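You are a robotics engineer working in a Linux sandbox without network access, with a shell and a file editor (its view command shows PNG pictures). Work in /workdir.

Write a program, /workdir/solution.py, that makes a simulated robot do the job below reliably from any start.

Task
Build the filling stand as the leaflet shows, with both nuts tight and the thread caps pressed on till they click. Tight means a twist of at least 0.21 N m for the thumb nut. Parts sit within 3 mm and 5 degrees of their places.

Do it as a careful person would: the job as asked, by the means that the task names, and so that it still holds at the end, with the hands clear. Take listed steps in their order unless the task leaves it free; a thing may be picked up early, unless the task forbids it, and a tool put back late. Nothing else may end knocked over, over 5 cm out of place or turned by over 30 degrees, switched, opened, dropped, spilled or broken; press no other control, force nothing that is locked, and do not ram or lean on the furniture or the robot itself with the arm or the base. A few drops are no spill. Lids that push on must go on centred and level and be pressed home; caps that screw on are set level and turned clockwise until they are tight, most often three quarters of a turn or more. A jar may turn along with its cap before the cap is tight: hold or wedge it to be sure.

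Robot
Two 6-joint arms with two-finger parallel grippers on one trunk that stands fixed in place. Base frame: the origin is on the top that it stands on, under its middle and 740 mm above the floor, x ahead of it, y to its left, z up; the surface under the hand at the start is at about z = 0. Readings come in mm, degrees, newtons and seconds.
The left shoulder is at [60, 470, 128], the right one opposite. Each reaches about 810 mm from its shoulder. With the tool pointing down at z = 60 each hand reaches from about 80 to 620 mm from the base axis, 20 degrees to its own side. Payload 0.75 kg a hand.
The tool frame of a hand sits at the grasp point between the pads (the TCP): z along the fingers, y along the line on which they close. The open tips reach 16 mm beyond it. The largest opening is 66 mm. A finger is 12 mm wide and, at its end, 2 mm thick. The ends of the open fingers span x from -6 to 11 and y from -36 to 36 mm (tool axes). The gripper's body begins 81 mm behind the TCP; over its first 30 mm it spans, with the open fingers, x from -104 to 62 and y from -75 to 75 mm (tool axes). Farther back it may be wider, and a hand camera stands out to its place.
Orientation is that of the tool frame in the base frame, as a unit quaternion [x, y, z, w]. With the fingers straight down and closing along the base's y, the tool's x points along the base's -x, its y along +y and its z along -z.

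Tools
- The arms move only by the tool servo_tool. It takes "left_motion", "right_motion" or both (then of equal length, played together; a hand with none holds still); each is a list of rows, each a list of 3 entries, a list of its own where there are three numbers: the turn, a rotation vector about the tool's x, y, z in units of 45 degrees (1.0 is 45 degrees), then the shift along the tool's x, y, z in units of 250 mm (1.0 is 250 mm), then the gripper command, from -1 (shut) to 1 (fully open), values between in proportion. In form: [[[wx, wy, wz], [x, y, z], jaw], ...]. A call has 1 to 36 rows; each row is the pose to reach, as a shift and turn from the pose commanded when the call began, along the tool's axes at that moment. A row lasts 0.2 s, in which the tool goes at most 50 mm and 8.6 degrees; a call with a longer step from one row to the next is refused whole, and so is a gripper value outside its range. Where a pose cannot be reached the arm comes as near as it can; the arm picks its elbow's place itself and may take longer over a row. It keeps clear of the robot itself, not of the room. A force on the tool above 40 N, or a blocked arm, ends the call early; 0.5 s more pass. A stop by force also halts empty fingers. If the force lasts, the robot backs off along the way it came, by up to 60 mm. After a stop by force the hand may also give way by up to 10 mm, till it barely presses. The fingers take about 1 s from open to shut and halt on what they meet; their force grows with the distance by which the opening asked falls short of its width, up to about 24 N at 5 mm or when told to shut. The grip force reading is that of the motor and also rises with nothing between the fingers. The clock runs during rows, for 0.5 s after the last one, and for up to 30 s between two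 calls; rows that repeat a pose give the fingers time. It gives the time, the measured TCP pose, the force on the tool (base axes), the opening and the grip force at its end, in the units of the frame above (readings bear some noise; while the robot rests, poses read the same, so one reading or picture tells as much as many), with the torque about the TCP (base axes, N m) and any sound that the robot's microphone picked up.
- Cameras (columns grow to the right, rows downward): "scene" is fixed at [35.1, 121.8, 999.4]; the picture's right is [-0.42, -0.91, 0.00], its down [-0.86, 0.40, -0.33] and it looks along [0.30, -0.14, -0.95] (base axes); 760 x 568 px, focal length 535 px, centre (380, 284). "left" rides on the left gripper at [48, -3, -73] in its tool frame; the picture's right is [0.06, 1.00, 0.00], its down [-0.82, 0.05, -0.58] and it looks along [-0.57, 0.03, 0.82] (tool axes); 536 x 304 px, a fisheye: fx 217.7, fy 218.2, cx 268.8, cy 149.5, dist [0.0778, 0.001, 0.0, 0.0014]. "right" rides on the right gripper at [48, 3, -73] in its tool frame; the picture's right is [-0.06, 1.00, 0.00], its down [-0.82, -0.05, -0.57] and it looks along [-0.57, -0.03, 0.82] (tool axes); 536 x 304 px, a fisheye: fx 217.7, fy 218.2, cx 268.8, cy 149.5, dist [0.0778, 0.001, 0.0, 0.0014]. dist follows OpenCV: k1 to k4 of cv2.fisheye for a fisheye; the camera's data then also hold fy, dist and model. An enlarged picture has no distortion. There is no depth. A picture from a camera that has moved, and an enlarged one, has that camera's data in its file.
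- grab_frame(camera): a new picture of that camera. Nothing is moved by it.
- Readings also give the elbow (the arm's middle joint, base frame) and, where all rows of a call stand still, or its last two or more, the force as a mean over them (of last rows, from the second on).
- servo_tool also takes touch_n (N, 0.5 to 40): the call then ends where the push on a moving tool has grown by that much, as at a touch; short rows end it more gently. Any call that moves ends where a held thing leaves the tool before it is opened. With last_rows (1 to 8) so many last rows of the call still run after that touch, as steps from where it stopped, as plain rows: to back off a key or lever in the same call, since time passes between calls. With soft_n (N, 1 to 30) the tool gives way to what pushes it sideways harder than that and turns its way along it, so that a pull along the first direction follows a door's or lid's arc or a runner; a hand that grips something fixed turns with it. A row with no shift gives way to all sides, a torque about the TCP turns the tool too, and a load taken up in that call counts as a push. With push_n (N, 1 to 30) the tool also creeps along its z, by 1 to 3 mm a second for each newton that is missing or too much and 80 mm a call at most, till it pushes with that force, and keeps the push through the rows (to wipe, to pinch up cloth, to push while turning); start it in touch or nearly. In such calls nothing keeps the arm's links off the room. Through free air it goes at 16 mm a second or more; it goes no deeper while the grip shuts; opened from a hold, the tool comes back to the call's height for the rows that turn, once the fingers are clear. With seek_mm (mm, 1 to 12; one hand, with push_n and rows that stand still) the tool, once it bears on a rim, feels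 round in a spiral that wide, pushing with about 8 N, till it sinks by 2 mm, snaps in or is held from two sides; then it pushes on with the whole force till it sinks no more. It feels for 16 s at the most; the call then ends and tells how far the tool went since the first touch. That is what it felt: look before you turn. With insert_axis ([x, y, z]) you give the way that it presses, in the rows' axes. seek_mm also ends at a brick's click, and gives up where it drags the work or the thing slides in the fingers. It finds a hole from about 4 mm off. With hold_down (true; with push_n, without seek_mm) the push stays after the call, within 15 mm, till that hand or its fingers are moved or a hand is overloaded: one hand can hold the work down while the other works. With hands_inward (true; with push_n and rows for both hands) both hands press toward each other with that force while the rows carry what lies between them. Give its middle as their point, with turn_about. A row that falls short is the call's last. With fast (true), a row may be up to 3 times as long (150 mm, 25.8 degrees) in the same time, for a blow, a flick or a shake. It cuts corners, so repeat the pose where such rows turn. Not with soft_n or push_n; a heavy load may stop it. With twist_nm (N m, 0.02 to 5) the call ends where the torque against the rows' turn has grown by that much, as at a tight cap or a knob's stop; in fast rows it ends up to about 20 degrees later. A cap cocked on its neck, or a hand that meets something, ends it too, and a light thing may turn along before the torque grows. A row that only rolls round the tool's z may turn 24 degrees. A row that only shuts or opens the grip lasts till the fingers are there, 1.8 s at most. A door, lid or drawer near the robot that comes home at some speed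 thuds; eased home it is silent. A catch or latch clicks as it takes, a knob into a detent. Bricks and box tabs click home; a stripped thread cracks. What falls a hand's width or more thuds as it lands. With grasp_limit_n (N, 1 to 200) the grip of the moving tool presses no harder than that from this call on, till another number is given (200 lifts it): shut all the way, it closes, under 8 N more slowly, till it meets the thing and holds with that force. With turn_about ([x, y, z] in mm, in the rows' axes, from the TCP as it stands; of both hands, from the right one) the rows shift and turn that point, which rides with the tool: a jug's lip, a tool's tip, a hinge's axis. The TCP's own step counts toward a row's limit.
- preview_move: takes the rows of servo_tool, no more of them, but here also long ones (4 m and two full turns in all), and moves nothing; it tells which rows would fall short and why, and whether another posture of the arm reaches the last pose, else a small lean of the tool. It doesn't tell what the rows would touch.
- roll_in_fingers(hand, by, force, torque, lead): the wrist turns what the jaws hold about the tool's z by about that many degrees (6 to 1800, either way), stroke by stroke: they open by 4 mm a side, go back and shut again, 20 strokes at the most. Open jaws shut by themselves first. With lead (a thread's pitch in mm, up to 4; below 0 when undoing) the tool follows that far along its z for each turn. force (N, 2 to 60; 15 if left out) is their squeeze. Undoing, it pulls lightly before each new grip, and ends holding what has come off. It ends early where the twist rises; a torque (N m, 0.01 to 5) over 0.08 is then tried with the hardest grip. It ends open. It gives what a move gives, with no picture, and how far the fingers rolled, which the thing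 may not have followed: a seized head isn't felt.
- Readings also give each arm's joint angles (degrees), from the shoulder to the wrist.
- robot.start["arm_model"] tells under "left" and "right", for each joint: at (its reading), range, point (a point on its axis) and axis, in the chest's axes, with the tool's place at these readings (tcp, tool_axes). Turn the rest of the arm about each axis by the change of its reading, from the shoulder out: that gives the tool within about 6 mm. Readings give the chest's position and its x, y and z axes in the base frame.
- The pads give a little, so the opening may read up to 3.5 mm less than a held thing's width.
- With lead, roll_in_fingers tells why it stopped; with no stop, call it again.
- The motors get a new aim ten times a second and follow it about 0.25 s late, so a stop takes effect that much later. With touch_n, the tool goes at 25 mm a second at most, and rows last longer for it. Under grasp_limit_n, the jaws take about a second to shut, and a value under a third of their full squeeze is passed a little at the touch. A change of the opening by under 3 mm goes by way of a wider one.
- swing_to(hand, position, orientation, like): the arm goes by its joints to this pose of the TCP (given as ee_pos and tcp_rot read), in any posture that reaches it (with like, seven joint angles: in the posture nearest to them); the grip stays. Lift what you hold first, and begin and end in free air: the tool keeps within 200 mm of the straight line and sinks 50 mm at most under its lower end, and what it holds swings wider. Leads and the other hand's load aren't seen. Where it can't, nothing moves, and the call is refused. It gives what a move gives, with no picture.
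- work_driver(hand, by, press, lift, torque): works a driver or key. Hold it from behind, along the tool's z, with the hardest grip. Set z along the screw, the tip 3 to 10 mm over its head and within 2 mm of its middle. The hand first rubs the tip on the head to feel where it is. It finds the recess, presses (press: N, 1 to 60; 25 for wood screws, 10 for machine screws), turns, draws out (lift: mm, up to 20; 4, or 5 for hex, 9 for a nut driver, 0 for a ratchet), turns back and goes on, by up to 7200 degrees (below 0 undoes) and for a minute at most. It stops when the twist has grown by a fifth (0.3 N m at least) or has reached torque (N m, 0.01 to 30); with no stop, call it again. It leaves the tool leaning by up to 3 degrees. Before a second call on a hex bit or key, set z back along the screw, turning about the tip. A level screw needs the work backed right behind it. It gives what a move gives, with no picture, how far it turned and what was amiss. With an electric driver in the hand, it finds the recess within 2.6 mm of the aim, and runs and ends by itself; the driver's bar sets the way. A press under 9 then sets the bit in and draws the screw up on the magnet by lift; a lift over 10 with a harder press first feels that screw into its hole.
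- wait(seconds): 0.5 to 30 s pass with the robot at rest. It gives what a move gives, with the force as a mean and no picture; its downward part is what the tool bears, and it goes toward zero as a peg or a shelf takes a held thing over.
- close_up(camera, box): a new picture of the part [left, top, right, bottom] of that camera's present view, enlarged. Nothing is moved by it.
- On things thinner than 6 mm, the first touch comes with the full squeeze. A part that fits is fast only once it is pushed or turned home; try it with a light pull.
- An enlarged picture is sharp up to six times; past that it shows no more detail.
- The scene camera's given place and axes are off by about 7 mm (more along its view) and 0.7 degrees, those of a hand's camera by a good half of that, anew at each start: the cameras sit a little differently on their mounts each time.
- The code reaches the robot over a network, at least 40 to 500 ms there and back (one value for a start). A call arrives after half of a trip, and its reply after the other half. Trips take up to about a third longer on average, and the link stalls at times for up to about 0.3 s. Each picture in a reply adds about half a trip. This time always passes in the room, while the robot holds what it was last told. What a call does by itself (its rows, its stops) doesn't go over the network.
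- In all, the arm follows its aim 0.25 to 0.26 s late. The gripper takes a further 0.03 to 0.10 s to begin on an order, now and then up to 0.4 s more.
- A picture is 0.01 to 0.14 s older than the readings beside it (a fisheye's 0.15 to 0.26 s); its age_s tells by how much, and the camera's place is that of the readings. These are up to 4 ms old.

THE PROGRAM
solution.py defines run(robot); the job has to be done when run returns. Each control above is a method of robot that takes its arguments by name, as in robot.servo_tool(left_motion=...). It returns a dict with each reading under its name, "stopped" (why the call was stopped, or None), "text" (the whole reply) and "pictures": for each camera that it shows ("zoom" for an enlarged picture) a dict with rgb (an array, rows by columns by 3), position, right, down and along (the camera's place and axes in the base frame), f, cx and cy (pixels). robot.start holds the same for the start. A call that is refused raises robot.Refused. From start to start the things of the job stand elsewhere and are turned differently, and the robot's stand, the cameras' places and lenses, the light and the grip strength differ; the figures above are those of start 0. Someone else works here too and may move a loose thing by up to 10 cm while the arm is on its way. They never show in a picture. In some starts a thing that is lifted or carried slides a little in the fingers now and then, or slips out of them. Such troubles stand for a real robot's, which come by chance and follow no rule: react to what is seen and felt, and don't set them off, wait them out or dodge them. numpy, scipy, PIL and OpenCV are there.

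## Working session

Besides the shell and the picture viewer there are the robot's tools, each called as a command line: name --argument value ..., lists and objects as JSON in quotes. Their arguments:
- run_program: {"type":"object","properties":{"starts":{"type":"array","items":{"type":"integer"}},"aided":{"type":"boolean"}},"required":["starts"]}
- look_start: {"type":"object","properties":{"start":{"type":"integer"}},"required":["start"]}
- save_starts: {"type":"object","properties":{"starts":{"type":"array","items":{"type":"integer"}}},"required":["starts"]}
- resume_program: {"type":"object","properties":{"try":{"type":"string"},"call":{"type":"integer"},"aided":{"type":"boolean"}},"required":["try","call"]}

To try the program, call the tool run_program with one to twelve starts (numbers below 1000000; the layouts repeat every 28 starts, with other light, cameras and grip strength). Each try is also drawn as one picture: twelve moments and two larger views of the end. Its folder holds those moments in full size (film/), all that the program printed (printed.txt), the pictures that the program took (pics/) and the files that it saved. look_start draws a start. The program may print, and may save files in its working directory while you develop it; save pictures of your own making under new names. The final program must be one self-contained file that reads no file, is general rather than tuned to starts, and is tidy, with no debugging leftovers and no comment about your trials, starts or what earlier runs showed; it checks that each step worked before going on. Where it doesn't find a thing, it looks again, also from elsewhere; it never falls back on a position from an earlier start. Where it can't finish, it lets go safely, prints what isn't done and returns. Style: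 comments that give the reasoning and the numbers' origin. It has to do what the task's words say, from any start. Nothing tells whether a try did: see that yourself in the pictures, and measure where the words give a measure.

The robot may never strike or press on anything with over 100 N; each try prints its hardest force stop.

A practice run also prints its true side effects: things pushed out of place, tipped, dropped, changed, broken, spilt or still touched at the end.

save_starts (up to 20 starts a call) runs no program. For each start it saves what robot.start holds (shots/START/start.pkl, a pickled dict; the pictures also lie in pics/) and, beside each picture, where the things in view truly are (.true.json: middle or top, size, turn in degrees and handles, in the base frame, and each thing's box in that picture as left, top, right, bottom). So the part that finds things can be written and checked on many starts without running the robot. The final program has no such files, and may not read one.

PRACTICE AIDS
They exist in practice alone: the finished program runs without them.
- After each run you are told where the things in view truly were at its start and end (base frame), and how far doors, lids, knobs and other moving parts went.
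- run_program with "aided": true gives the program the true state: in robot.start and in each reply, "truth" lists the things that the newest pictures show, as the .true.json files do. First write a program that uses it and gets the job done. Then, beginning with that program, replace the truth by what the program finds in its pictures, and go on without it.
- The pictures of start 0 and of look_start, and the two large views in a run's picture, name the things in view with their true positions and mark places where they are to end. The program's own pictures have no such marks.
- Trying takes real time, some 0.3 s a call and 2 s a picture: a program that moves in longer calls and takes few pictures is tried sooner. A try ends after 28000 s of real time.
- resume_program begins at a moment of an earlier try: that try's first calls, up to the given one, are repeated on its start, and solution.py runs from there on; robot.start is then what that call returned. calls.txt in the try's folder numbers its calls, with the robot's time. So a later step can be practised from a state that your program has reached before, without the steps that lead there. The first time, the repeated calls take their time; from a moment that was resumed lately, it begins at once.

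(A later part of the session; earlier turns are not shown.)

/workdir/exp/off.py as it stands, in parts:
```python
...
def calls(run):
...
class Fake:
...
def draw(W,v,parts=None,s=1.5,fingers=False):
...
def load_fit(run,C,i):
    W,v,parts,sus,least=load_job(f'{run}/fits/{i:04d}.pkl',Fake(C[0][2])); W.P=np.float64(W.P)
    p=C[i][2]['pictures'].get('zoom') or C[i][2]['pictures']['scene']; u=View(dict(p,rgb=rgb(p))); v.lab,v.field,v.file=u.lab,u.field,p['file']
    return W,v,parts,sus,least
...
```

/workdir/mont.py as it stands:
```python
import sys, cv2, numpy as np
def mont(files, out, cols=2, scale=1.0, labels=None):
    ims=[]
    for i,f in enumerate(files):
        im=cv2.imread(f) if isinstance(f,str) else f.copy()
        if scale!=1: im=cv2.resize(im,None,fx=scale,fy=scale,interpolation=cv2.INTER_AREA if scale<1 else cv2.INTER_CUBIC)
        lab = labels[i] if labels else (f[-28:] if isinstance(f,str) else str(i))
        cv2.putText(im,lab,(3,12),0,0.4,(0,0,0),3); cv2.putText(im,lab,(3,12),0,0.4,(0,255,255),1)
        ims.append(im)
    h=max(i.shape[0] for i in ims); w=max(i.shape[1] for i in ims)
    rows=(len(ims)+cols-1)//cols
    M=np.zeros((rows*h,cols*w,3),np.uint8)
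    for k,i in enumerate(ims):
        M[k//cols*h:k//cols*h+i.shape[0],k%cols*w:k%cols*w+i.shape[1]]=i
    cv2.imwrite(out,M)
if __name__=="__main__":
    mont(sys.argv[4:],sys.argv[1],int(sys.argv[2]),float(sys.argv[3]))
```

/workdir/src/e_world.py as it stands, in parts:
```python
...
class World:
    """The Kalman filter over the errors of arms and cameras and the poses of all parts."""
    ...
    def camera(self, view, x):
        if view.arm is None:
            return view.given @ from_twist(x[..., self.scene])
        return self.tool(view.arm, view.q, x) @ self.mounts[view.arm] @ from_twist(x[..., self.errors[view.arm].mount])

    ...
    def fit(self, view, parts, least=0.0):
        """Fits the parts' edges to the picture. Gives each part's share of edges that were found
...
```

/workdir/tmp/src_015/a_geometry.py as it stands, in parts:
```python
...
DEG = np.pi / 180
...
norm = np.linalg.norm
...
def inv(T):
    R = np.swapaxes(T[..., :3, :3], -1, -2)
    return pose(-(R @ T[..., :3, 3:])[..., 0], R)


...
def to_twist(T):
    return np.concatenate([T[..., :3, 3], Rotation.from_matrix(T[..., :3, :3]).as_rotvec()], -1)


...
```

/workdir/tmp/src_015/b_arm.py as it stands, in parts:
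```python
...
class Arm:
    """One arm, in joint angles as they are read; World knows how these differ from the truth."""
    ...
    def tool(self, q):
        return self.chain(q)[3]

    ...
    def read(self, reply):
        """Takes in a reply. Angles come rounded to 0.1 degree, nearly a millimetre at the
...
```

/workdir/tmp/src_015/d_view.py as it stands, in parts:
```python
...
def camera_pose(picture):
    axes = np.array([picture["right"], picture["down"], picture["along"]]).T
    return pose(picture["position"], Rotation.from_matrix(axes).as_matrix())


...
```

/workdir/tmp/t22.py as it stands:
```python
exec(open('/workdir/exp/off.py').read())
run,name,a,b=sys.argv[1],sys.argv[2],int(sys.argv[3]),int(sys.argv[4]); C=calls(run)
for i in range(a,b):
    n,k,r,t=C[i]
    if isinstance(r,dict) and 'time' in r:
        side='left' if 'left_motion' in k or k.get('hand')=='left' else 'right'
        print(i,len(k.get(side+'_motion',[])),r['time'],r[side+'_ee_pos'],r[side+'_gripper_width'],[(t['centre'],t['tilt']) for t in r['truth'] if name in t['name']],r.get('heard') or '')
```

```bash
cd /workdir; export OMP_NUM_THREADS=1; python3 tmp/t22.py runs/017_start38 lid 903 918 | cut -c1-260; rm -f tmp/v.png; python3 mont.py tmp/v.png 2 1.5 runs/017_start38/ov_0906_lid.jpg runs/017_start38/ov_0914_lid.jpg runs/017_start38/ov_0936_lid.jpg runs/017_start38/ov_0954_lid.jpg
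```

```text
903 1 1572.4 [47.0, 149.8, 28.3] 13.7 [([199.0, -5.0, 13.0], 0), ([65.0, 147.0, 13.0], 0)] 
904 9 1574.8 [47.3, 151.9, 86.9] 13.7 [([199.0, -5.0, 13.0], 0), ([67.0, 150.0, 71.0], 1)] 
905 30 1582.0 [305.3, -52.0, 293.7] 13.7 [([199.0, -5.0, 13.0], 0), ([315.0, -50.0, 266.0], 1)] 
907 7 1585.0 [304.6, -51.6, 283.4] 13.7 [([199.0, -5.0, 13.0], 0), ([314.0, -50.0, 256.0], 1)] 
908 2 1586.0 [303.6, -51.9, 283.7] 13.7 [([199.0, -5.0, 13.0], 0), ([313.0, -51.0, 256.0], 0)] 
909 2 1587.1 [303.9, -52.0, 282.6] 13.7 [([199.0, -5.0, 13.0], 0), ([313.0, -51.0, 255.0], 0)] 
910 2 1588.2 [304.8, -53.6, 276.5] 13.7 [([199.0, -5.0, 13.0], 0), ([314.0, -52.0, 249.0], 1)] 
911 2 1589.2 [305.4, -55.1, 272.3] 13.7 [([199.0, -5.0, 13.0], 0), ([315.0, -53.0, 244.0], 1)] 
912 1 1590.3 [306.4, -55.8, 273.0] 28.4 [([199.0, -5.0, 13.0], 0), ([315.0, -53.0, 244.0], 0)] 
913 15 1594.0 [307.0, -55.7, 330.7] 28.4 [([199.0, -5.0, 13.0], 0), ([315.0, -53.0, 244.0], 0)] 
915 24 1603.4 [235.0, 523.0, 326.4] 28.4 [([199.0, -5.0, 13.0], 0), ([315.0, -53.0, 244.0], 0)] 
916 32 1610.9 [201.0, -9.4, 74.4] 28.6 [([199.0, -5.0, 13.0], 0), ([315.0, -53.0, 244.0], 0)] 
```

View /workdir/tmp/v.png

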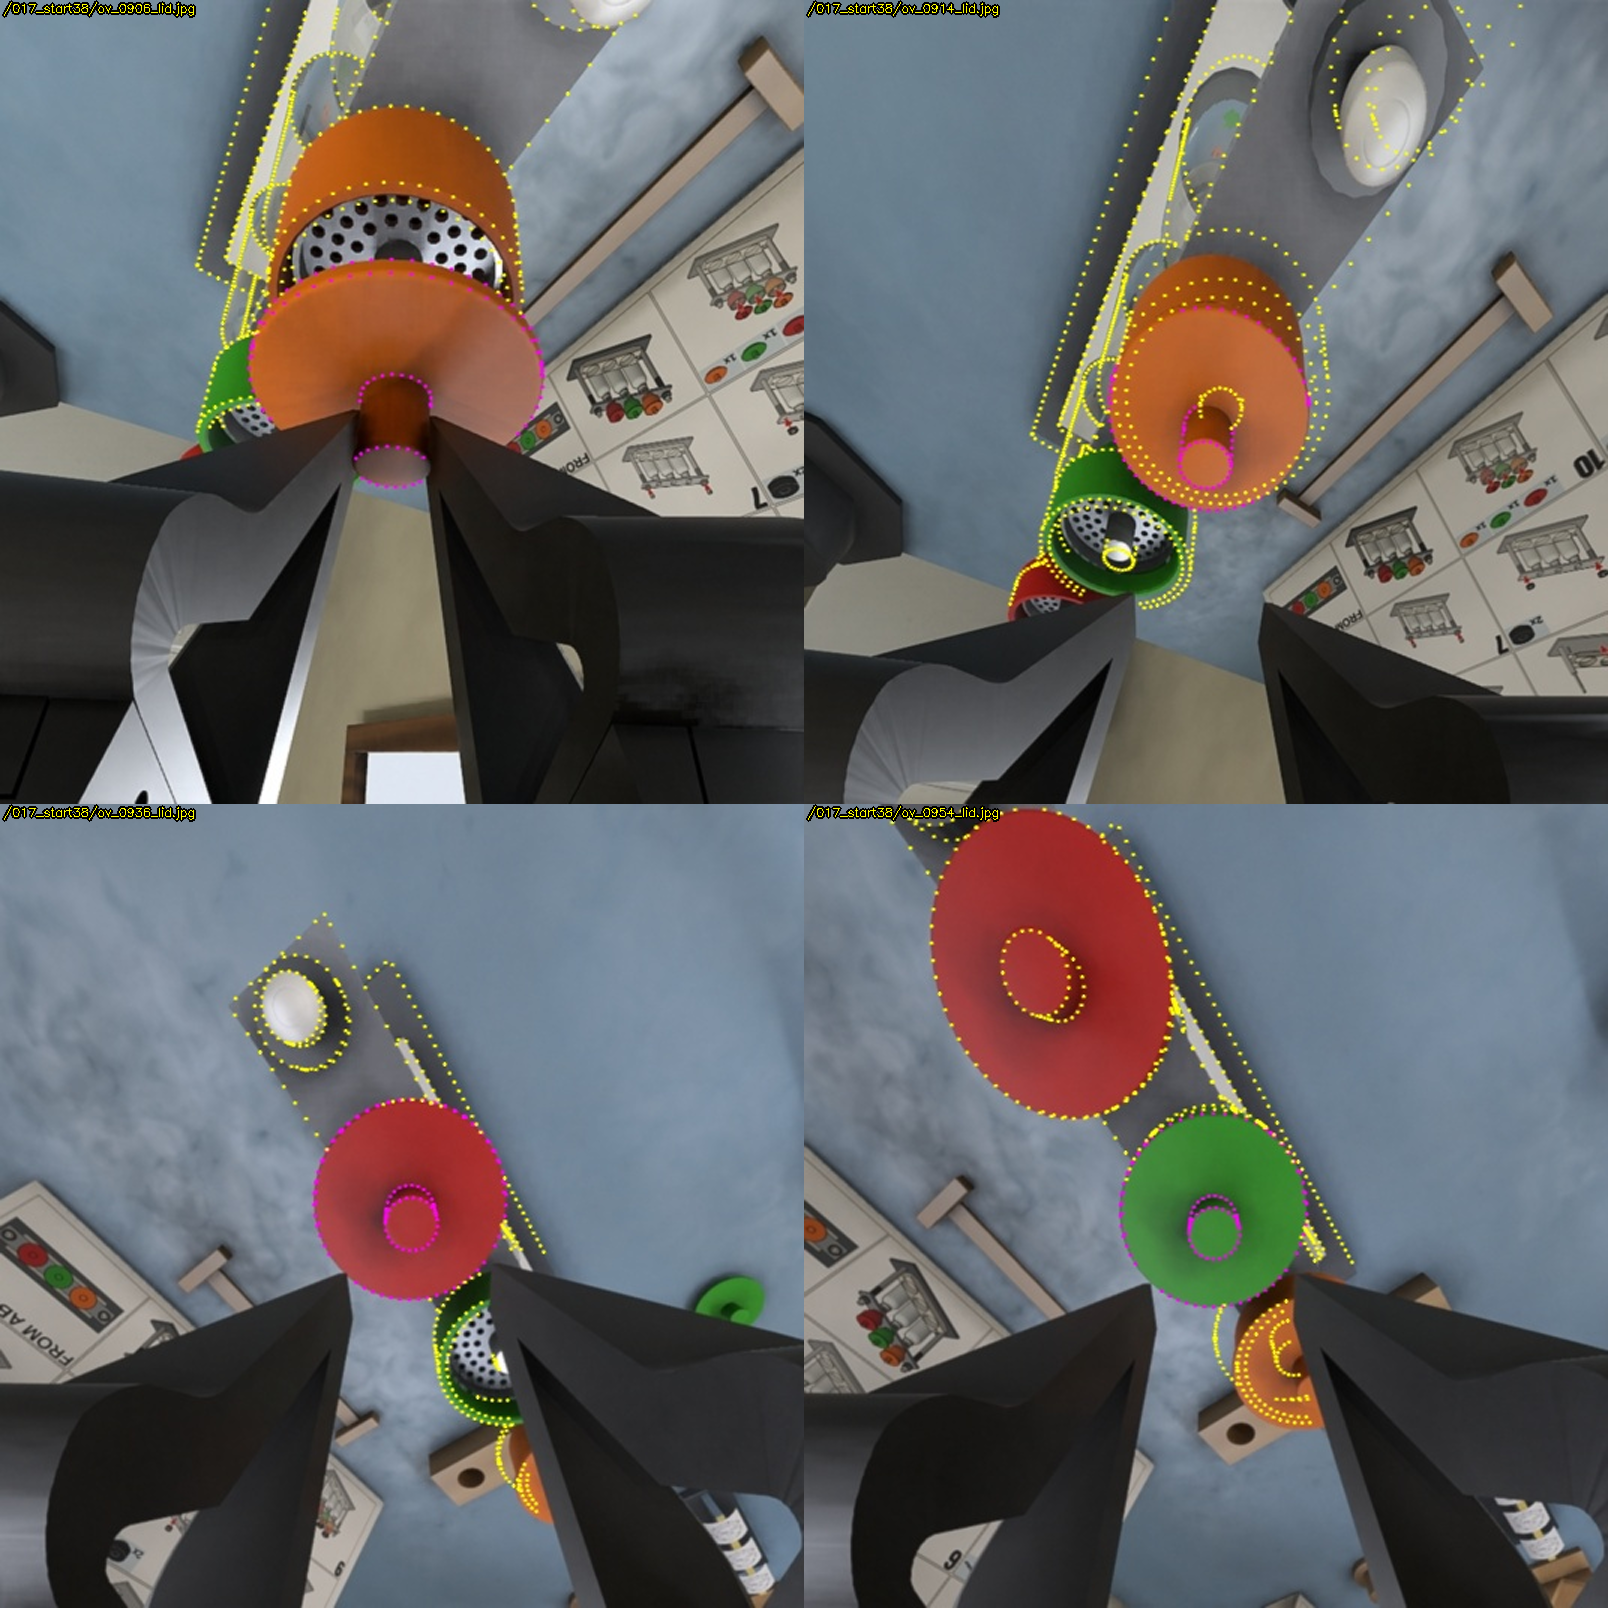

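```bash
cd /workdir; export OMP_NUM_THREADS=1; cat > tmp/t50.py <<'E'
exec(open('/workdir/exp/off.py').read())
run=sys.argv[1]; i=int(sys.argv[2]); C=calls(run)
W,v,parts,sus,least=load_fit(run,C,i)
print([p.kind for p in parts])
a=draw(W,v,parts)
x0=W.x.copy(); P0=W.P.copy()
for k in range(i-2,i+2):
    n,kw,r,t=C[k]
    if 'time' in r and not r['pictures']: print(k,n,r['time'],r['left_ee_pos'],r['left_joint angles'],r['right_ee_pos'])
    else: print(k,n,{q:r['pictures']['zoom'].get(q) for q in('position','age_s')}, r.get('time'))
print(v.q/DEG)
T0=W.camera(v,W.x)
print(W.fit(v,parts))
print(to_twist(inv(T0)@W.camera(v,W.x))/[1,1,1,DEG,DEG,DEG])
b=draw(W,v,parts)
cv2.imwrite('tmp/v.png',np.hstack([a,b]))
E
rm -f tmp/v.png; python3 tmp/t50.py runs/017_start38 914
```

```text
['base', 'tray', 'rail', 'funnel', 'funnel', 'funnel', 'spacer', 'spacer', 'strainer', 'strainer', 'strainer', 'cap', 'cap', 'nut', 'nut']
912 servo_tool 1590.3 [306.4, -55.8, 273.0] [63.7, 25.2, 0.0, 51.8, 3.7, 70.8, 3.2] [221.4, -529.5, 330.0]
913 servo_tool 1594.0 [307.0, -55.7, 330.7] [63.6, 35.3, 0.0, 22.2, 3.5, 90.5, 4.5] [221.4, -529.5, 330.0]
914 close_up {'position': array([271.3,  10.3, 357.3]), 'age_s': 0.202} None
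915 servo_tool 1603.4 [235.0, 523.0, 326.4] [-21.9, -31.3, 0.0, 99.8, 4.9, 109.2, -10.5] [221.3, -529.5, 330.1]
[-63.69  35.95  23.14  -3.48  89.81  -4.66]
[0.72 0.65 0.45 0.5  0.41 0.28  nan  nan  nan 0.06  nan 0.12  nan 0.47  nan]
[-2.53  2.7  -2.85 -0.63 -0.21 -0.07]
```

View /workdir/tmp/v.png

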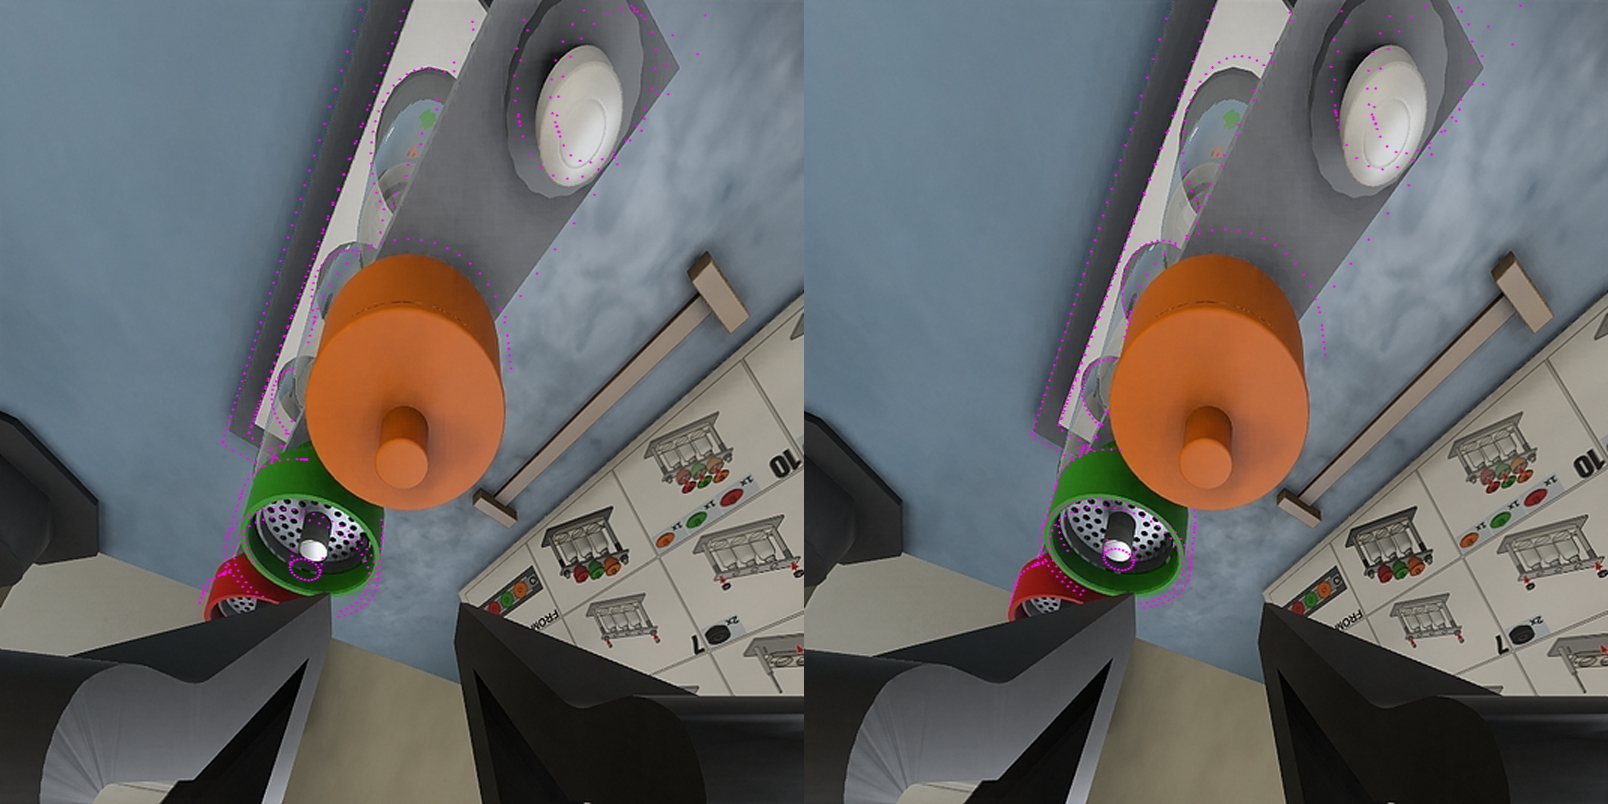

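```bash
cd /workdir; export OMP_NUM_THREADS=1; cat > tmp/t51.py <<'E'
exec(open('/workdir/exp/off.py').read())
D=[]
for run in sorted(glob.glob(sys.argv[1])):
    C=calls(run); robot=Fake(C[0][2]); arms=[Arm(robot,s) for s in('right','left')]; W=World(arms,robot.start)
    for i,(n,k,r,t) in enumerate(C[1:],1):
        if not isinstance(r,dict): continue
        if 'time' in r and not r['pictures']:
            for a in arms: a.read(r)
        for p in r['pictures'].values():
            arm={'right':arms[0],'left':arms[1]}.get(k.get('camera'))
            if arm:
                d=norm((arm.tool(arm.q)@W.mounts[arm]-camera_pose(p))[:3,3]); D.append(d)
                if d>2.5: print(run,i,round(d,1),arm.q/DEG,p['age_s'])
D=np.array(D); print(len(D),np.percentile(D,[50,75,90,95,99]), [(t,(D>t).mean().round(3)) for t in (.5,1,1.5,2,3)])
E
python3 tmp/t51.py 'runs/017_*'; cat src/b_arm.py
```

```text
runs/017_start38 914 11.1 [-63.63  35.3   22.19  -3.51  90.47  -4.53] 0.202
runs/017_start41 485 2.6 [-59.51  30.01  33.42  -0.68 103.51   0.88] 0.245
1085 [0.75 1.05 1.32 1.53 1.78] [(0.5, np.float64(0.731)), (1, np.float64(0.286)), (1.5, np.float64(0.058)), (2, np.float64(0.003)), (3, np.float64(0.001))]


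# ---------------------------------------------------------------------------------------- arms

# Link lengths and joint ranges, from robot.start["arm_model"]. The ranges are cut by a few
# degrees, and the elbow's so that it never straightens (at 11 degrees), where it can't steer.
UPPER_ARM, FOREARM, HAND = np.array([59.55, 0, 300]), 300.0, 199.7
LOWEST = np.array([-170, -95, 22, -170, -100, -170]) * DEG
HIGHEST = np.array([170, 66, 172, 170, 122, 170]) * DEG
WIDEST = 66.0
# How far each joint trails its aim (degrees, measured): by friction against the way it moves, by
# more friction per 400 mm of the hand's lever, and by sag per such lever. Arm.learn refines them.
TRAIL = np.array([[0.17, 0, 0], [0.25, 0.75, 1.15], [0.35, 0.2, 0.45], [0.2, 0, 1.3], [0.24, 0, 1.3], [0.22, 0, 0]]) * DEG
# A joint at rest sticks. A pulse of one row moves it by 2/3 of what it has beyond so many times its friction.
BREAKAWAY, PULSE_GAIN = np.array([1.8, 1.45, 1.5, 1.65, 1.75, 1.6]), 0.67


class Arm:
    """One arm, in joint angles as they are read; World knows how these differ from the truth."""

    def __init__(self, robot, side):
        self.robot, self.side = robot, side
        self.out = 1 if side == "left" else -1
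        self.shoulder = np.array([60.0, 470 * self.out, 128])
        self.load, self.held = None, 0.0            # the part in the fingers, and its width there
        self.trail, self.trail_doubt = TRAIL.copy(), np.tile(np.diag([0.05, 0.07, 0.1]) ** 2 * DEG ** 2, (6, 1, 1))
        self.breakaway = np.c_[BREAKAWAY, BREAKAWAY]
        self.read(robot.start)
        self.opening, self.aim, self.hold = self.width, None, None

    def chain(self, q):
        """Elbow, wrist, the forearm's axes and the tool's pose."""
        swivel = turn(2, q[..., 0])
        elbow = self.shoulder + swivel @ turn(1, q[..., 1]) @ UPPER_ARM
        fore = swivel @ turn(1, q[..., 1] + q[..., 2])
        wrist = elbow + FOREARM * fore[..., 2]
        R = fore @ turn(2, q[..., 3]) @ turn(1, q[..., 4]) @ turn(2, q[..., 5])
        return elbow, wrist, fore, pose(wrist + HAND * R[..., 2], R)

    def tool(self, q):
        return self.chain(q)[3]

    def jacobian(self, q, point=np.zeros(3)):
        """Per joint (rows), how a point of the tool shifts and how the tool turns."""
        elbow, wrist, fore, T = self.chain(q)
        pitch = (fore @ turn(2, q[..., 3]))[..., 1]
        axes = np.stack([Z + 0 * elbow, fore[..., 1], fore[..., 1], fore[..., 2], pitch, T[..., :3, 2]], -2)
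        pivots = np.stack([self.shoulder + 0 * elbow] * 2 + [elbow] + [wrist] * 3, -2)
        return np.concatenate([np.cross(axes, carry(T, point[None]) - pivots), axes], -1)

    def lever(self, q):
        """The lever of the hand's weight (100 mm behind the TCP) at each joint, in 400 mm."""
        return self.jacobian(q, -100 * Z)[..., 2] / 400

    def solve(self, T):
        """Joint angles for tool poses, with the elbow up and the wrist bent down; NaN out of reach."""
        d = T[..., :3, 3] - HAND * T[..., :3, 2] - self.shoulder
        out, up = np.hypot(d[..., 0], d[..., 1]), d[..., 2]
        upper, crank = norm(UPPER_ARM), np.arctan2(UPPER_ARM[0], UPPER_ARM[2])
        cosine = (out ** 2 + up ** 2 - upper ** 2 - FOREARM ** 2) / (2 * upper * FOREARM)
        fold = np.arccos(np.where(abs(cosine) < 1, cosine, np.nan))
        rise = np.arctan2(out, up) - np.arctan2(FOREARM * np.sin(fold), upper + FOREARM * cosine)
        swivel = np.arctan2(d[..., 1], d[..., 0])
        M = turn(1, -rise - fold) @ turn(2, -swivel) @ T[..., :3, :3]
        return np.stack([swivel, rise - crank, fold + crank, np.arctan2(M[..., 1, 2], M[..., 0, 2]),
                         np.arccos(np.clip(M[..., 2, 2], -1, 1)), np.arctan2(M[..., 2, 1], -M[..., 2, 0])], -1)

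    def read(self, reply):
        """Takes in a reply. Angles come rounded to 0.1 degree, nearly a millimetre at the
        tool, so they are blended with the TCP's pose, which comes to 0.1 mm."""
        get = lambda name: np.array(reply[f"{self.side}_{name}"], float)
        q = np.delete(get("joint angles"), 2) * DEG
        q[[0, 3, 5]] *= -self.out
        T, J = self.tool(q), self.jacobian(q)
        spin = Rotation.from_quat(get("tcp_rot")) * Rotation.from_matrix(T[:3, :3].T)
        miss = np.r_[get("ee_pos") - T[:3, 3], spin.as_rotvec()]
        weighted = J / np.repeat([0.08, 0.08 * DEG], 3) ** 2
        self.q = q + np.linalg.solve(weighted @ J.T + np.eye(6) / (0.05 * DEG) ** 2, weighted @ miss)
        self.width = float(get("gripper_width"))
        self.twist = -get("wrist_torque") @ T[:3, 2]        # N m, against a clockwise turn
        self.heard = reply.get("heard")

    def resting_aim(self, q):
        """The aim under which the joints stay at q with no urge to either side."""
        return q + self.trail[:, 2] * self.lever(q)

    def friction(self, q):
        return self.trail[:, 0] + self.trail[:, 1] * abs(self.lever(q))

    def regain_aim(self):
        """Rows count from the last aim, which no reading tells and which a stop or a push
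        changes. A swing to where the tool already is makes it known again."""
        self.aim = self.resting_aim(self.q)
        T, like = self.tool(self.aim), self.aim / DEG
        like[[0, 3, 5]] *= -self.out
        with contextlib.suppress(self.robot.Refused):
            self.read(self.robot.swing_to(hand=self.side, position=T[:3, 3].tolist(), like=np.insert(like, 2, 0).tolist(),
                                          orientation=Rotation.from_matrix(T[:3, :3]).as_quat().tolist()))

    def send(self, aims, **options):
        """Plays a list of joint aims, one a row; returns why it was stopped, or None."""
        if not np.isfinite(aims).all():
            return "out of reach"
        for first in range(0, len(aims), 36):
            part = np.array(aims[first:first + 36])
            steps = to_twist(inv(self.tool(self.aim)) @ self.tool(part))
            jaw = float(np.clip(2 * self.opening / WIDEST - 1, -1, 1))
            rows = [[(s[3:] / (45 * DEG)).tolist(), (s[:3] / 250).tolist(), jaw] for s in steps]
            try:
                reply = self.robot.servo_tool(**{self.side + "_motion": rows}, **options)
            except self.robot.Refused as refusal:
                self.regain_aim()
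                return f"refused: {refusal}"
            self.aim = part[-1]
            self.read(reply)
            stopped = reply["stopped"] or ("it fell short" if "out of reach" in reply["text"] else None)
            if stopped or "push_n" in options:
                self.regain_aim()
                self.heard = reply.get("heard") or self.heard
                return stopped
        return None

    def follow(self, path, step=36.0):
        """Moves through joint waypoints at so many mm a row (a degree counts as 6 mm, which
        keeps a row under its 8.6 degrees). Each joint's aim leads by what the joint will trail."""
        path = np.vstack([self.q, path])
        fine = np.vstack([np.linspace(a, b, 12, endpoint=False) for a, b in zip(path, path[1:])] + [path[-1]])
        T = self.tool(fine)
        moves = to_twist(inv(T[:-1]) @ T[1:])
        lengths = np.maximum(norm(moves[:, :3], axis=1), 6 / DEG * np.maximum(
            norm(moves[:, 3:], axis=1), abs(np.diff(fine, axis=0)).max(1)))
        way = np.r_[0, np.cumsum(lengths + 1e-9)]
        pace = np.ones(int(np.ceil(way[-1] / step)) + 2)
        pace[[0, -1]] = 0.35                     # easing in and out spares the grip a jerk
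        marks = np.cumsum(pace) / pace.sum() * way[-1]
        q = np.stack([np.interp(marks, way, joint) for joint in fine.T], -1)
        heading = np.clip(np.gradient(np.vstack([self.q, q]), axis=0)[1:] * len(q) / (0.3 * DEG), -1, 1)
        aims = self.resting_aim(q) + self.friction(q) * heading
        rows = []
        for a, b in zip([self.aim, *aims], aims):        # where a lead changes sides, a row may get too long
            shift, spin = norm(to_twist(inv(self.tool(a)) @ self.tool(b)).reshape(2, 3), axis=1)
            rows += list(np.linspace(a, b, 2 + int(max(shift / 47, spin / (8.2 * DEG))))[1:])
        stopped = self.send([*rows, aims[-1], self.resting_aim(q[-1])])
        if not stopped:
            self.learn(aims[-1], heading[-1], abs(path[-1] - path[-2]) > 1.5 * DEG)
        return stopped

    def roll(self, to, step, leaning=0.0, **options):
        """Turns the last joint alone, while the shoulder leans down with a share of its friction.
        Two more rows let it come to rest, as a picture is older than the readings beside it."""
        first = np.r_[self.resting_aim(self.q)[:3], self.aim[3:5], self.q[5]]
        first[1] += leaning * self.friction(self.q)[1]
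        rows = np.linspace(first, np.r_[first[:5], to], 2 + int(abs(to - first[5]) / step))
        return self.send([*rows, rows[-1], rows[-1]], **options)

    def aim_big_joints_at_rest(self):
        """A big joint that a move has left at the verge of slipping would be shaken loose by the next pulse."""
        self.hold = np.r_[self.resting_aim(self.q)[:3], self.aim[3:]]

    def nudge(self, change, free=True):
        """Small joint steps, by a pulse. What it takes to break loose differs with the joint,
        the way and the load, so in free air that is corrected by how far the joint went."""
        if free:
            self.aim_big_joints_at_rest()
        before, way = self.q, np.sign(change) * (abs(change) > 0.03 * DEG)
        index, friction = (np.arange(6), np.int_(way > 0)), self.friction(before)
        pulse = self.resting_aim(before) + way * self.breakaway[index] * friction + change / PULSE_GAIN
        stopped = self.send(np.where(way, [pulse, self.resting_aim(before + change)], self.hold))
        if free:
            short = way * (before + change - self.q) / friction + 0.2 * abs(way) * (way * (self.q - before) < 0.04 * DEG)
            self.breakaway[index] = np.clip(self.breakaway[index] + 0.6 * short, 0.6 * BREAKAWAY, 1.6 * BREAKAWAY)
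        return stopped

    def grip(self, opening, **options):
        self.opening = opening
        return self.send([self.aim], **options)

    def learn(self, aim, heading, moved):
        """Recursive least squares on how far each joint that moved has stayed behind."""
        for j, (way, lever) in enumerate(zip(heading, self.lever(self.q))):
            terms, P = np.array([way, way * abs(lever), lever]), self.trail_doubt[j]
            surprise = aim[j] - self.q[j] - terms @ self.trail[j]
            if moved[j] and abs(surprise) < 1.0 * DEG:
                gain = P @ terms / (terms @ P @ terms + (0.25 * DEG) ** 2)
                self.trail[j] += gain * surprise
                P -= np.outer(gain, terms @ P)
```

```bash
cd /workdir; cat src/f_find.py
```

```text
# ------------------------------------------------------------------------------------- finding

def grid(*ranges):
    return np.stack(np.meshgrid(*[np.arange(*r) for r in ranges], indexing="ij"), -1).reshape(-1, len(ranges))


def blocked(world, view, parts, grown):
    """The pixels that arms and these parts cover."""
    mask = np.zeros(view.size[::-1], np.uint8)
    for T, solid in world.screens(view) + world.solids(parts):
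        points = carry(inv(view.T) @ T, solid.points)
        points = points[points[:, 2] > 5]
        if len(points) > 2:
            cv2.fillConvexPoly(mask, cv2.convexHull(np.clip(view.pixels(points), -9999, 9999).astype(np.int32)), 1)
    return cv2.dilate(mask, np.ones((2 * grown + 1,) * 2, np.uint8)) > 0


@functools.cache
def template(shape, azimuth, elevation, samples, lying):
    """Some of the edges that show from a direction, which is given in steps of 20 degrees.
    Seen from the side, a part shows little but its silhouette."""
    eye = shape.heart + turn(2, azimuth * 20 * DEG) @ turn(1, -elevation * 20 * DEG) @ X * 600
    edges = shape.seen_from(eye)
    for solid in shape.solids if lying else ():
        edges = edges[~solid.hides(2 * edges[:, :3] - eye, eye, -0.8)]
    return edges[np.linspace(0, len(edges) - 1, min(samples, len(edges))).astype(int)].astype(np.float32)


def edge_evidence(views, shape, poses, slack, samples):
    """For each pose, how well the shape's edges show there, as a mean over the views that see
    it (about 1 at best), with `slack` mm of blur. Hopeless poses are dropped along the way."""
    total, count, alive = np.zeros(len(poses)), np.zeros(len(poses)), np.arange(len(poses))
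    poses = poses.astype(np.float32)
    for view in views:
        back = inv(view.T).astype(np.float32)
        spots = carry(back, poses[alive, :3, 3])
        near = (spots[:, 2] > 20) & (abs(view.pixels(spots) - view.size / 2) < 0.5 * view.size + 0.2 * view.f).all(1)
        if not near.any():
            continue
        which, T = alive[near], back @ poses[alive[near]]
        eyes = -np.einsum("nij,ni->nj", T[:, :3, :3], T[:, :3, 3]) - shape.heart
        angles = np.c_[np.arctan2(eyes[:, 1], eyes[:, 0]), np.pi / 2 - between(eyes, Z)]
        if not shape.boxes:                     # a round part is turned to face the camera
            T[:, :3, :3], angles[:, 0] = T[:, :3, :3] @ turn(2, angles[:, 0]), 0
        angles = np.round(angles / (20 * DEG))
        sides = angles @ [100, 1]
        blur, free = max(0.8, slack * view.f / np.median(T[:, 2, 3])), view.free[..., None]
        field = np.dstack([cv2.GaussianBlur(view.field * free, (0, 0), blur) * free * np.float32(np.hypot(1, 0.8 * blur)), free])
        for side in np.unique(sides):
            alike = np.flatnonzero(sides == side)
            edges = template(shape, *angles[alike[0]], samples, poses[0, 2, 2] < 0.7)
            for some in np.array_split(alike, 1 + len(alike) // 1500):
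                ahead = [T[some, k, :3] @ edges[:, 3:].T for k in range(3)]
                x, y, z = (T[some, k, :3] @ edges[:, :3].T + T[some, k, 3:] for k in range(3))
                x, y = x / z.clip(1), y / z.clip(1)
                u, v = ahead[0] - x * ahead[2], ahead[1] - y * ahead[2]
                found = sample(field, np.dstack([x, y]) * np.float32(view.f) + np.float32(view.centre))
                total[which[some]] += along_edges(found, u, v).mean(1)
                count[which[some]] += found[..., 2].mean(1)
        alive = alive[(count[alive] < 1.5) | (total[alive] > (0.22 - 0.2 / count[alive].clip(1)) * count[alive])]
    return total / (count + 0.7)


def best_places(views, shape, poses, places, steps, count, samples):
    """Tries all places, then a finer grid round the best ones; gives merits and poses."""
    merit = edge_evidence(views, shape, poses(places), steps[0] / 2, samples)
    near = places[peaks(places, merit, 20, count), None] + grid(*[(-step, 1.1 * step, step / 3) for step in steps])
    if not len(near):
        return []
    near = poses(near.reshape(-1, len(steps))).reshape(len(near), -1, 4, 4)
    merit = edge_evidence(views, shape, near.reshape(-1, 4, 4), 1.5, 2 * samples).reshape(len(near), -1)
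    return sorted(((m.max(), T[m.argmax()]) for m, T in zip(merit, near)), key=lambda found: -found[0])


def peaks(places, merit, apart, count):
    """Indices of the best places that lie this far apart."""
    merit, found = merit.copy(), []
    while len(found) < count and merit.max(initial=0) > 0:
        found.append(merit.argmax())
        merit[norm(places[:, :2] - places[found[-1], :2], axis=1) < apart] = 0
    return found


def looks(views, shape, T):
    """A round part's brightness against the table around it, its chroma and its hue."""
    _, z0, r1, z1 = shape.widest
    inner = carry(T, np.vstack([circle(0.7 * r1, z1), circle(0.5 * r1, (z0 + z1) / 2)]))
    outer = circle(max(shape.reach, shape.height / 3) + 14, 0, count=24) + inner.mean(0) * [1, 1, 0]
    found = []
    for view in views:
        uvs = [view.project(points) for points in (inner, outer)]
        uvs = [uv[view.inside(uv) & (sample(view.free, uv) > 0.5)] for uv in uvs]
        if len(uvs[0]) > 20 and len(uvs[1]) > 5:
            own, ground = (np.median(sample(view.lab, uv), 0) for uv in uvs)
            found.append([own[0] / ground[0], *own[1:]])
    brightness, a, b = np.median(found, 0) if found else [np.nan] * 3
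    return brightness, np.hypot(a, b), np.arctan2(b, a)


# The loose parts in the order in which they are looked for, the plainest first, so that their
# edges are out of the way for the faint ones. How many there are, their brightness against the
# table, whether they are coloured, and the least edge evidence, about 2/3 of what they show.
LOOSE = {"funnel": (3, (0.2, 1.3), True, 0.6), "lid": (3, (0.4, 1.4), True, 0.6),
         "spacer": (2, (0, 0.48), False, 0.45), "strainer": (3, (0.6, 1.5), False, 0.52),
         "cap": (2, (1.1, 2.5), False, 0.5), "nut": (2, (0.33, 1.05), False, 0.5),
         "bottle": (3, (0.65, 1.35), False, 0.36)}
VIVID = 20                  # chroma: the table shows up to 12, the coloured parts 28 and more
# A part that has fallen over: its axis' angle from upright, the height of its origin, and the least
# evidence. Any block as wide passes for a clear bottle's body, and reaches 0.4 with that.
LYING = {"funnel": (65 * DEG, 4.6, 0.35), "bottle": (90 * DEG, 24.0, 0.54), "spacer": (90 * DEG, 9.0, 0.35)}
TABLE = (20, 700), (-570, 420)
# Parts stand level on the table, a funnel in its rack 2 mm higher; one that lies may rest on something.
STANDING, FALLEN = spread(2, 0.7, 0.3), spread(3, 2, 3)


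def resting(kind, places):
    """Poses for rows of x, y (standing) or of x, y and heading (lying, with its middle at x, y)."""
    spots = np.c_[places[:, :2], np.zeros(len(places))]
    if places.shape[1] == 2:
        return pose(spots)
    angle, height, _ = LYING[kind]
    R = turn(2, places[:, 2]) @ turn(1, angle)
    return pose(spots - R[..., 2] * [1, 1, 0] * SHAPES[kind].height / 2 + height * Z, R)


def mask_known(world, views):
    """Marks in each view what is still free to show an unknown part, and what is bare table."""
    table = grid((*TABLE[0], 20), (*TABLE[1], 20), (0, 1, 1))
    # The leaflet is left out, as it is the ground behind the parts that lie against it.
    covering = [p for p in world.placed() if not p.shape.clear and p.kind != "leaflet"]
    for view in views:
        view.T = world.camera(view, world.x)
        view.free = np.float32(~blocked(world, view, covering, 2))
        if view.bare is None:
            uv = view.project(table)
            uv = uv[sample(view.free, uv) > 0.5]
            tint = view.lab[..., 1:] / (view.lab[..., :1] + 16)      # the same in light and shadow
            view.bare = np.zeros(view.size[::-1], bool)
            if len(uv) > 10:
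                ground, light = np.median(sample(tint, uv), 0), np.median(sample(view.lab, uv)[:, 0])
                view.bare = (norm(tint - ground, axis=2) < 0.055) & (abs(view.lab[..., 0] / light - 1) < 0.45)


def votes(views, points, mask):
    """In how many views the mask holds at each point, and how many see that point at all."""
    found = np.zeros((len(points), 2))
    for view in views:
        found += sample(np.dstack([view.free * mask(view), view.free]), view.project(points))
    return found.T


def candidates(world, views, kind, region):
    """Poses and hues that look like a part of this kind: standing ones first, the best first."""
    shape, (_, (dark, bright), coloured, least) = SHAPES[kind], LOOSE[kind]
    likely = lambda view: view.bare if shape.clear else ~view.bare & ((norm(view.lab[..., 1:], axis=2) > VIVID) == coloured)
    poses = functools.partial(resting, kind)
    for steps in [(4.0, 4.0)] + [(7.0, 7.0, 15 * DEG)] * (kind in LYING):
        mask_known(world, views)
        places = grid(*[(*span, step) for span, step in zip((*region, (0, 2 * np.pi)), steps)])
        hearts = carry(poses(places), shape.heart[None])[:, 0]
        yes, seen = votes(views, hearts, likely)
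        keep = np.flatnonzero(yes > 0.3 + 0.35 * seen)
        for merit, T in best_places(views, shape, poses, places[keep[world.vacant(hearts[keep])]], steps, 15, 32):
            brightness, chroma, hue = looks(views, shape, T)
            if (merit > (least if len(steps) == 2 else LYING[kind][2]) and dark < brightness < bright and (chroma > VIVID) == coloured
                    and world.vacant(carry(T, (shape.skin + shape.heart) / 2)).all()):
                yield T, hue


def try_pose(world, views, part, T, doubt, holder=None):
    """Fits a part that is not placed yet, from this pose on, in the pictures that show it largest.
    True poses show over half of their edges (a bottle 0.4), false ones a third at the most."""
    before = world.x.copy(), world.P.copy()
    world.put(part, T, doubt, holder)
    heart = carry(world.where(part), part.shape.heart[None])
    views = [view for view in views if world.visible(view, heart, but=[part])[0]]
    shares = np.array([world.fit(view, [part])[0] for view in sorted(views, key=lambda v: norm(v.T[:3, 3] - heart) / v.f)[:6]])
    if np.isfinite(shares).any() and np.nanmedian(shares) > (0.34 if part.shape.clear else 0.45):
        return True
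    (world.x, world.P), part.T = before, None
    return False


def find_loose(world, views, kind, region=TABLE):
    """Places those parts of this kind that the world has lost or not found yet."""
    alike = [part for part in world.parts if part.kind == kind]
    for T, hue in candidates(world, views, kind, region) if any(part.T is None for part in alike) else ():
        # Red and orange lie 20 degrees of hue apart.
        fitting = [part for part in alike if part.hue is not None and abs(hue - part.hue) < 10 * DEG]
        missing = [part for part in fitting or alike if part.T is None and (fitting or part.hue is None)]
        if missing and try_pose(world, views, missing[0], T, STANDING if T[2, 2] > 0.9 else FALLEN):
            if LOOSE[kind][2] and missing[0].hue is None:
                missing[0].hue = hue
            if all(part.T is not None for part in alike):
                return


def find_flat(world, views, kind, region, askew):
    """The pose of the base, tray, rail or leaflet, or None. All lie across in front of the robot,
    within `askew` degrees; the rail rests on blocks or on the table, and the leaflet leans back."""
    places = grid((*region[0], 6), (*region[1], 10), ((-90 - askew) * DEG, (-89 + askew) * DEG, 3 * DEG))
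    mask_known(world, views)
    for height, lean in {"rail": [(14, 0), (0, 0)], "leaflet": [(0, 29.5 * DEG)]}.get(kind, [(0, 0)]):
        poses = lambda g: pose(np.c_[g[:, :2], np.full(len(g), height)], turn(2, g[:, 2]) @ turn(0, -lean))
        found = best_places(views, SHAPES[kind], poses, places, (6.0, 10.0, 3 * DEG), 8, 80)
        if found and found[0][0] > 0.25:
            return found[0][1]
    return None


def colours_on_leaflet(world, views, leaflet):
    """The hues of the three discs in the panel "from above" (bottom right), from left to right."""
    mask_known(world, views)
    sheet = np.stack(np.meshgrid(np.arange(105.0, 210), [0.0], np.arange(10.0, 85), indexing="ij"), -1)[:, 0]
    for view in views:
        uv = view.project(carry(world.where(leaflet), sheet))
        ab = sample(view.lab, uv)[..., 1:]
        vivid = cv2.morphologyEx(np.uint8(norm(ab, axis=2) > VIVID), cv2.MORPH_OPEN, np.ones((3, 3), np.uint8)) > 0
        across = np.flatnonzero(vivid.any(1))
        if (sample(view.free, uv) > 0.5).mean() > 0.95 and len(across) > 40:
            thirds = [np.median(ab[rows][vivid[rows]], 0) for rows in np.array_split(across, 3)]
            return [np.arctan2(b, a) for a, b in thirds]
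    return None


class Clutter:
    """Other things on the table. A cell of space is filled if several pictures show something
    unknown there, hardly any shows the table behind it, and the cell below is filled too.
    That errs on the large side."""

    CORNER, COUNTS, CELL = np.array([0.0, -600, 15]), (76, 116, 15), 10.0

    def __init__(self, world, views):
        mask_known(world, views)
        strange, seen = votes(views, self.CORNER + self.CELL * grid(*[(0, n, 1) for n in self.COUNTS]), lambda view: ~view.bare)
        filled = np.logical_and.accumulate(((strange > 2.5) & (strange > 0.87 * seen)).reshape(self.COUNTS), axis=2)
        self.distances = np.float32(self.CELL * (ndimage.distance_transform_edt(~filled) - 0.5))

    def distance(self, points):
        index = np.moveaxis((points - self.CORNER) / self.CELL, -1, 0)
        above = np.maximum(index[2] - self.COUNTS[2] + 1, 0) * self.CELL
        return np.hypot(ndimage.map_coordinates(self.distances, index, order=1, mode="nearest").clip(0), above)
```

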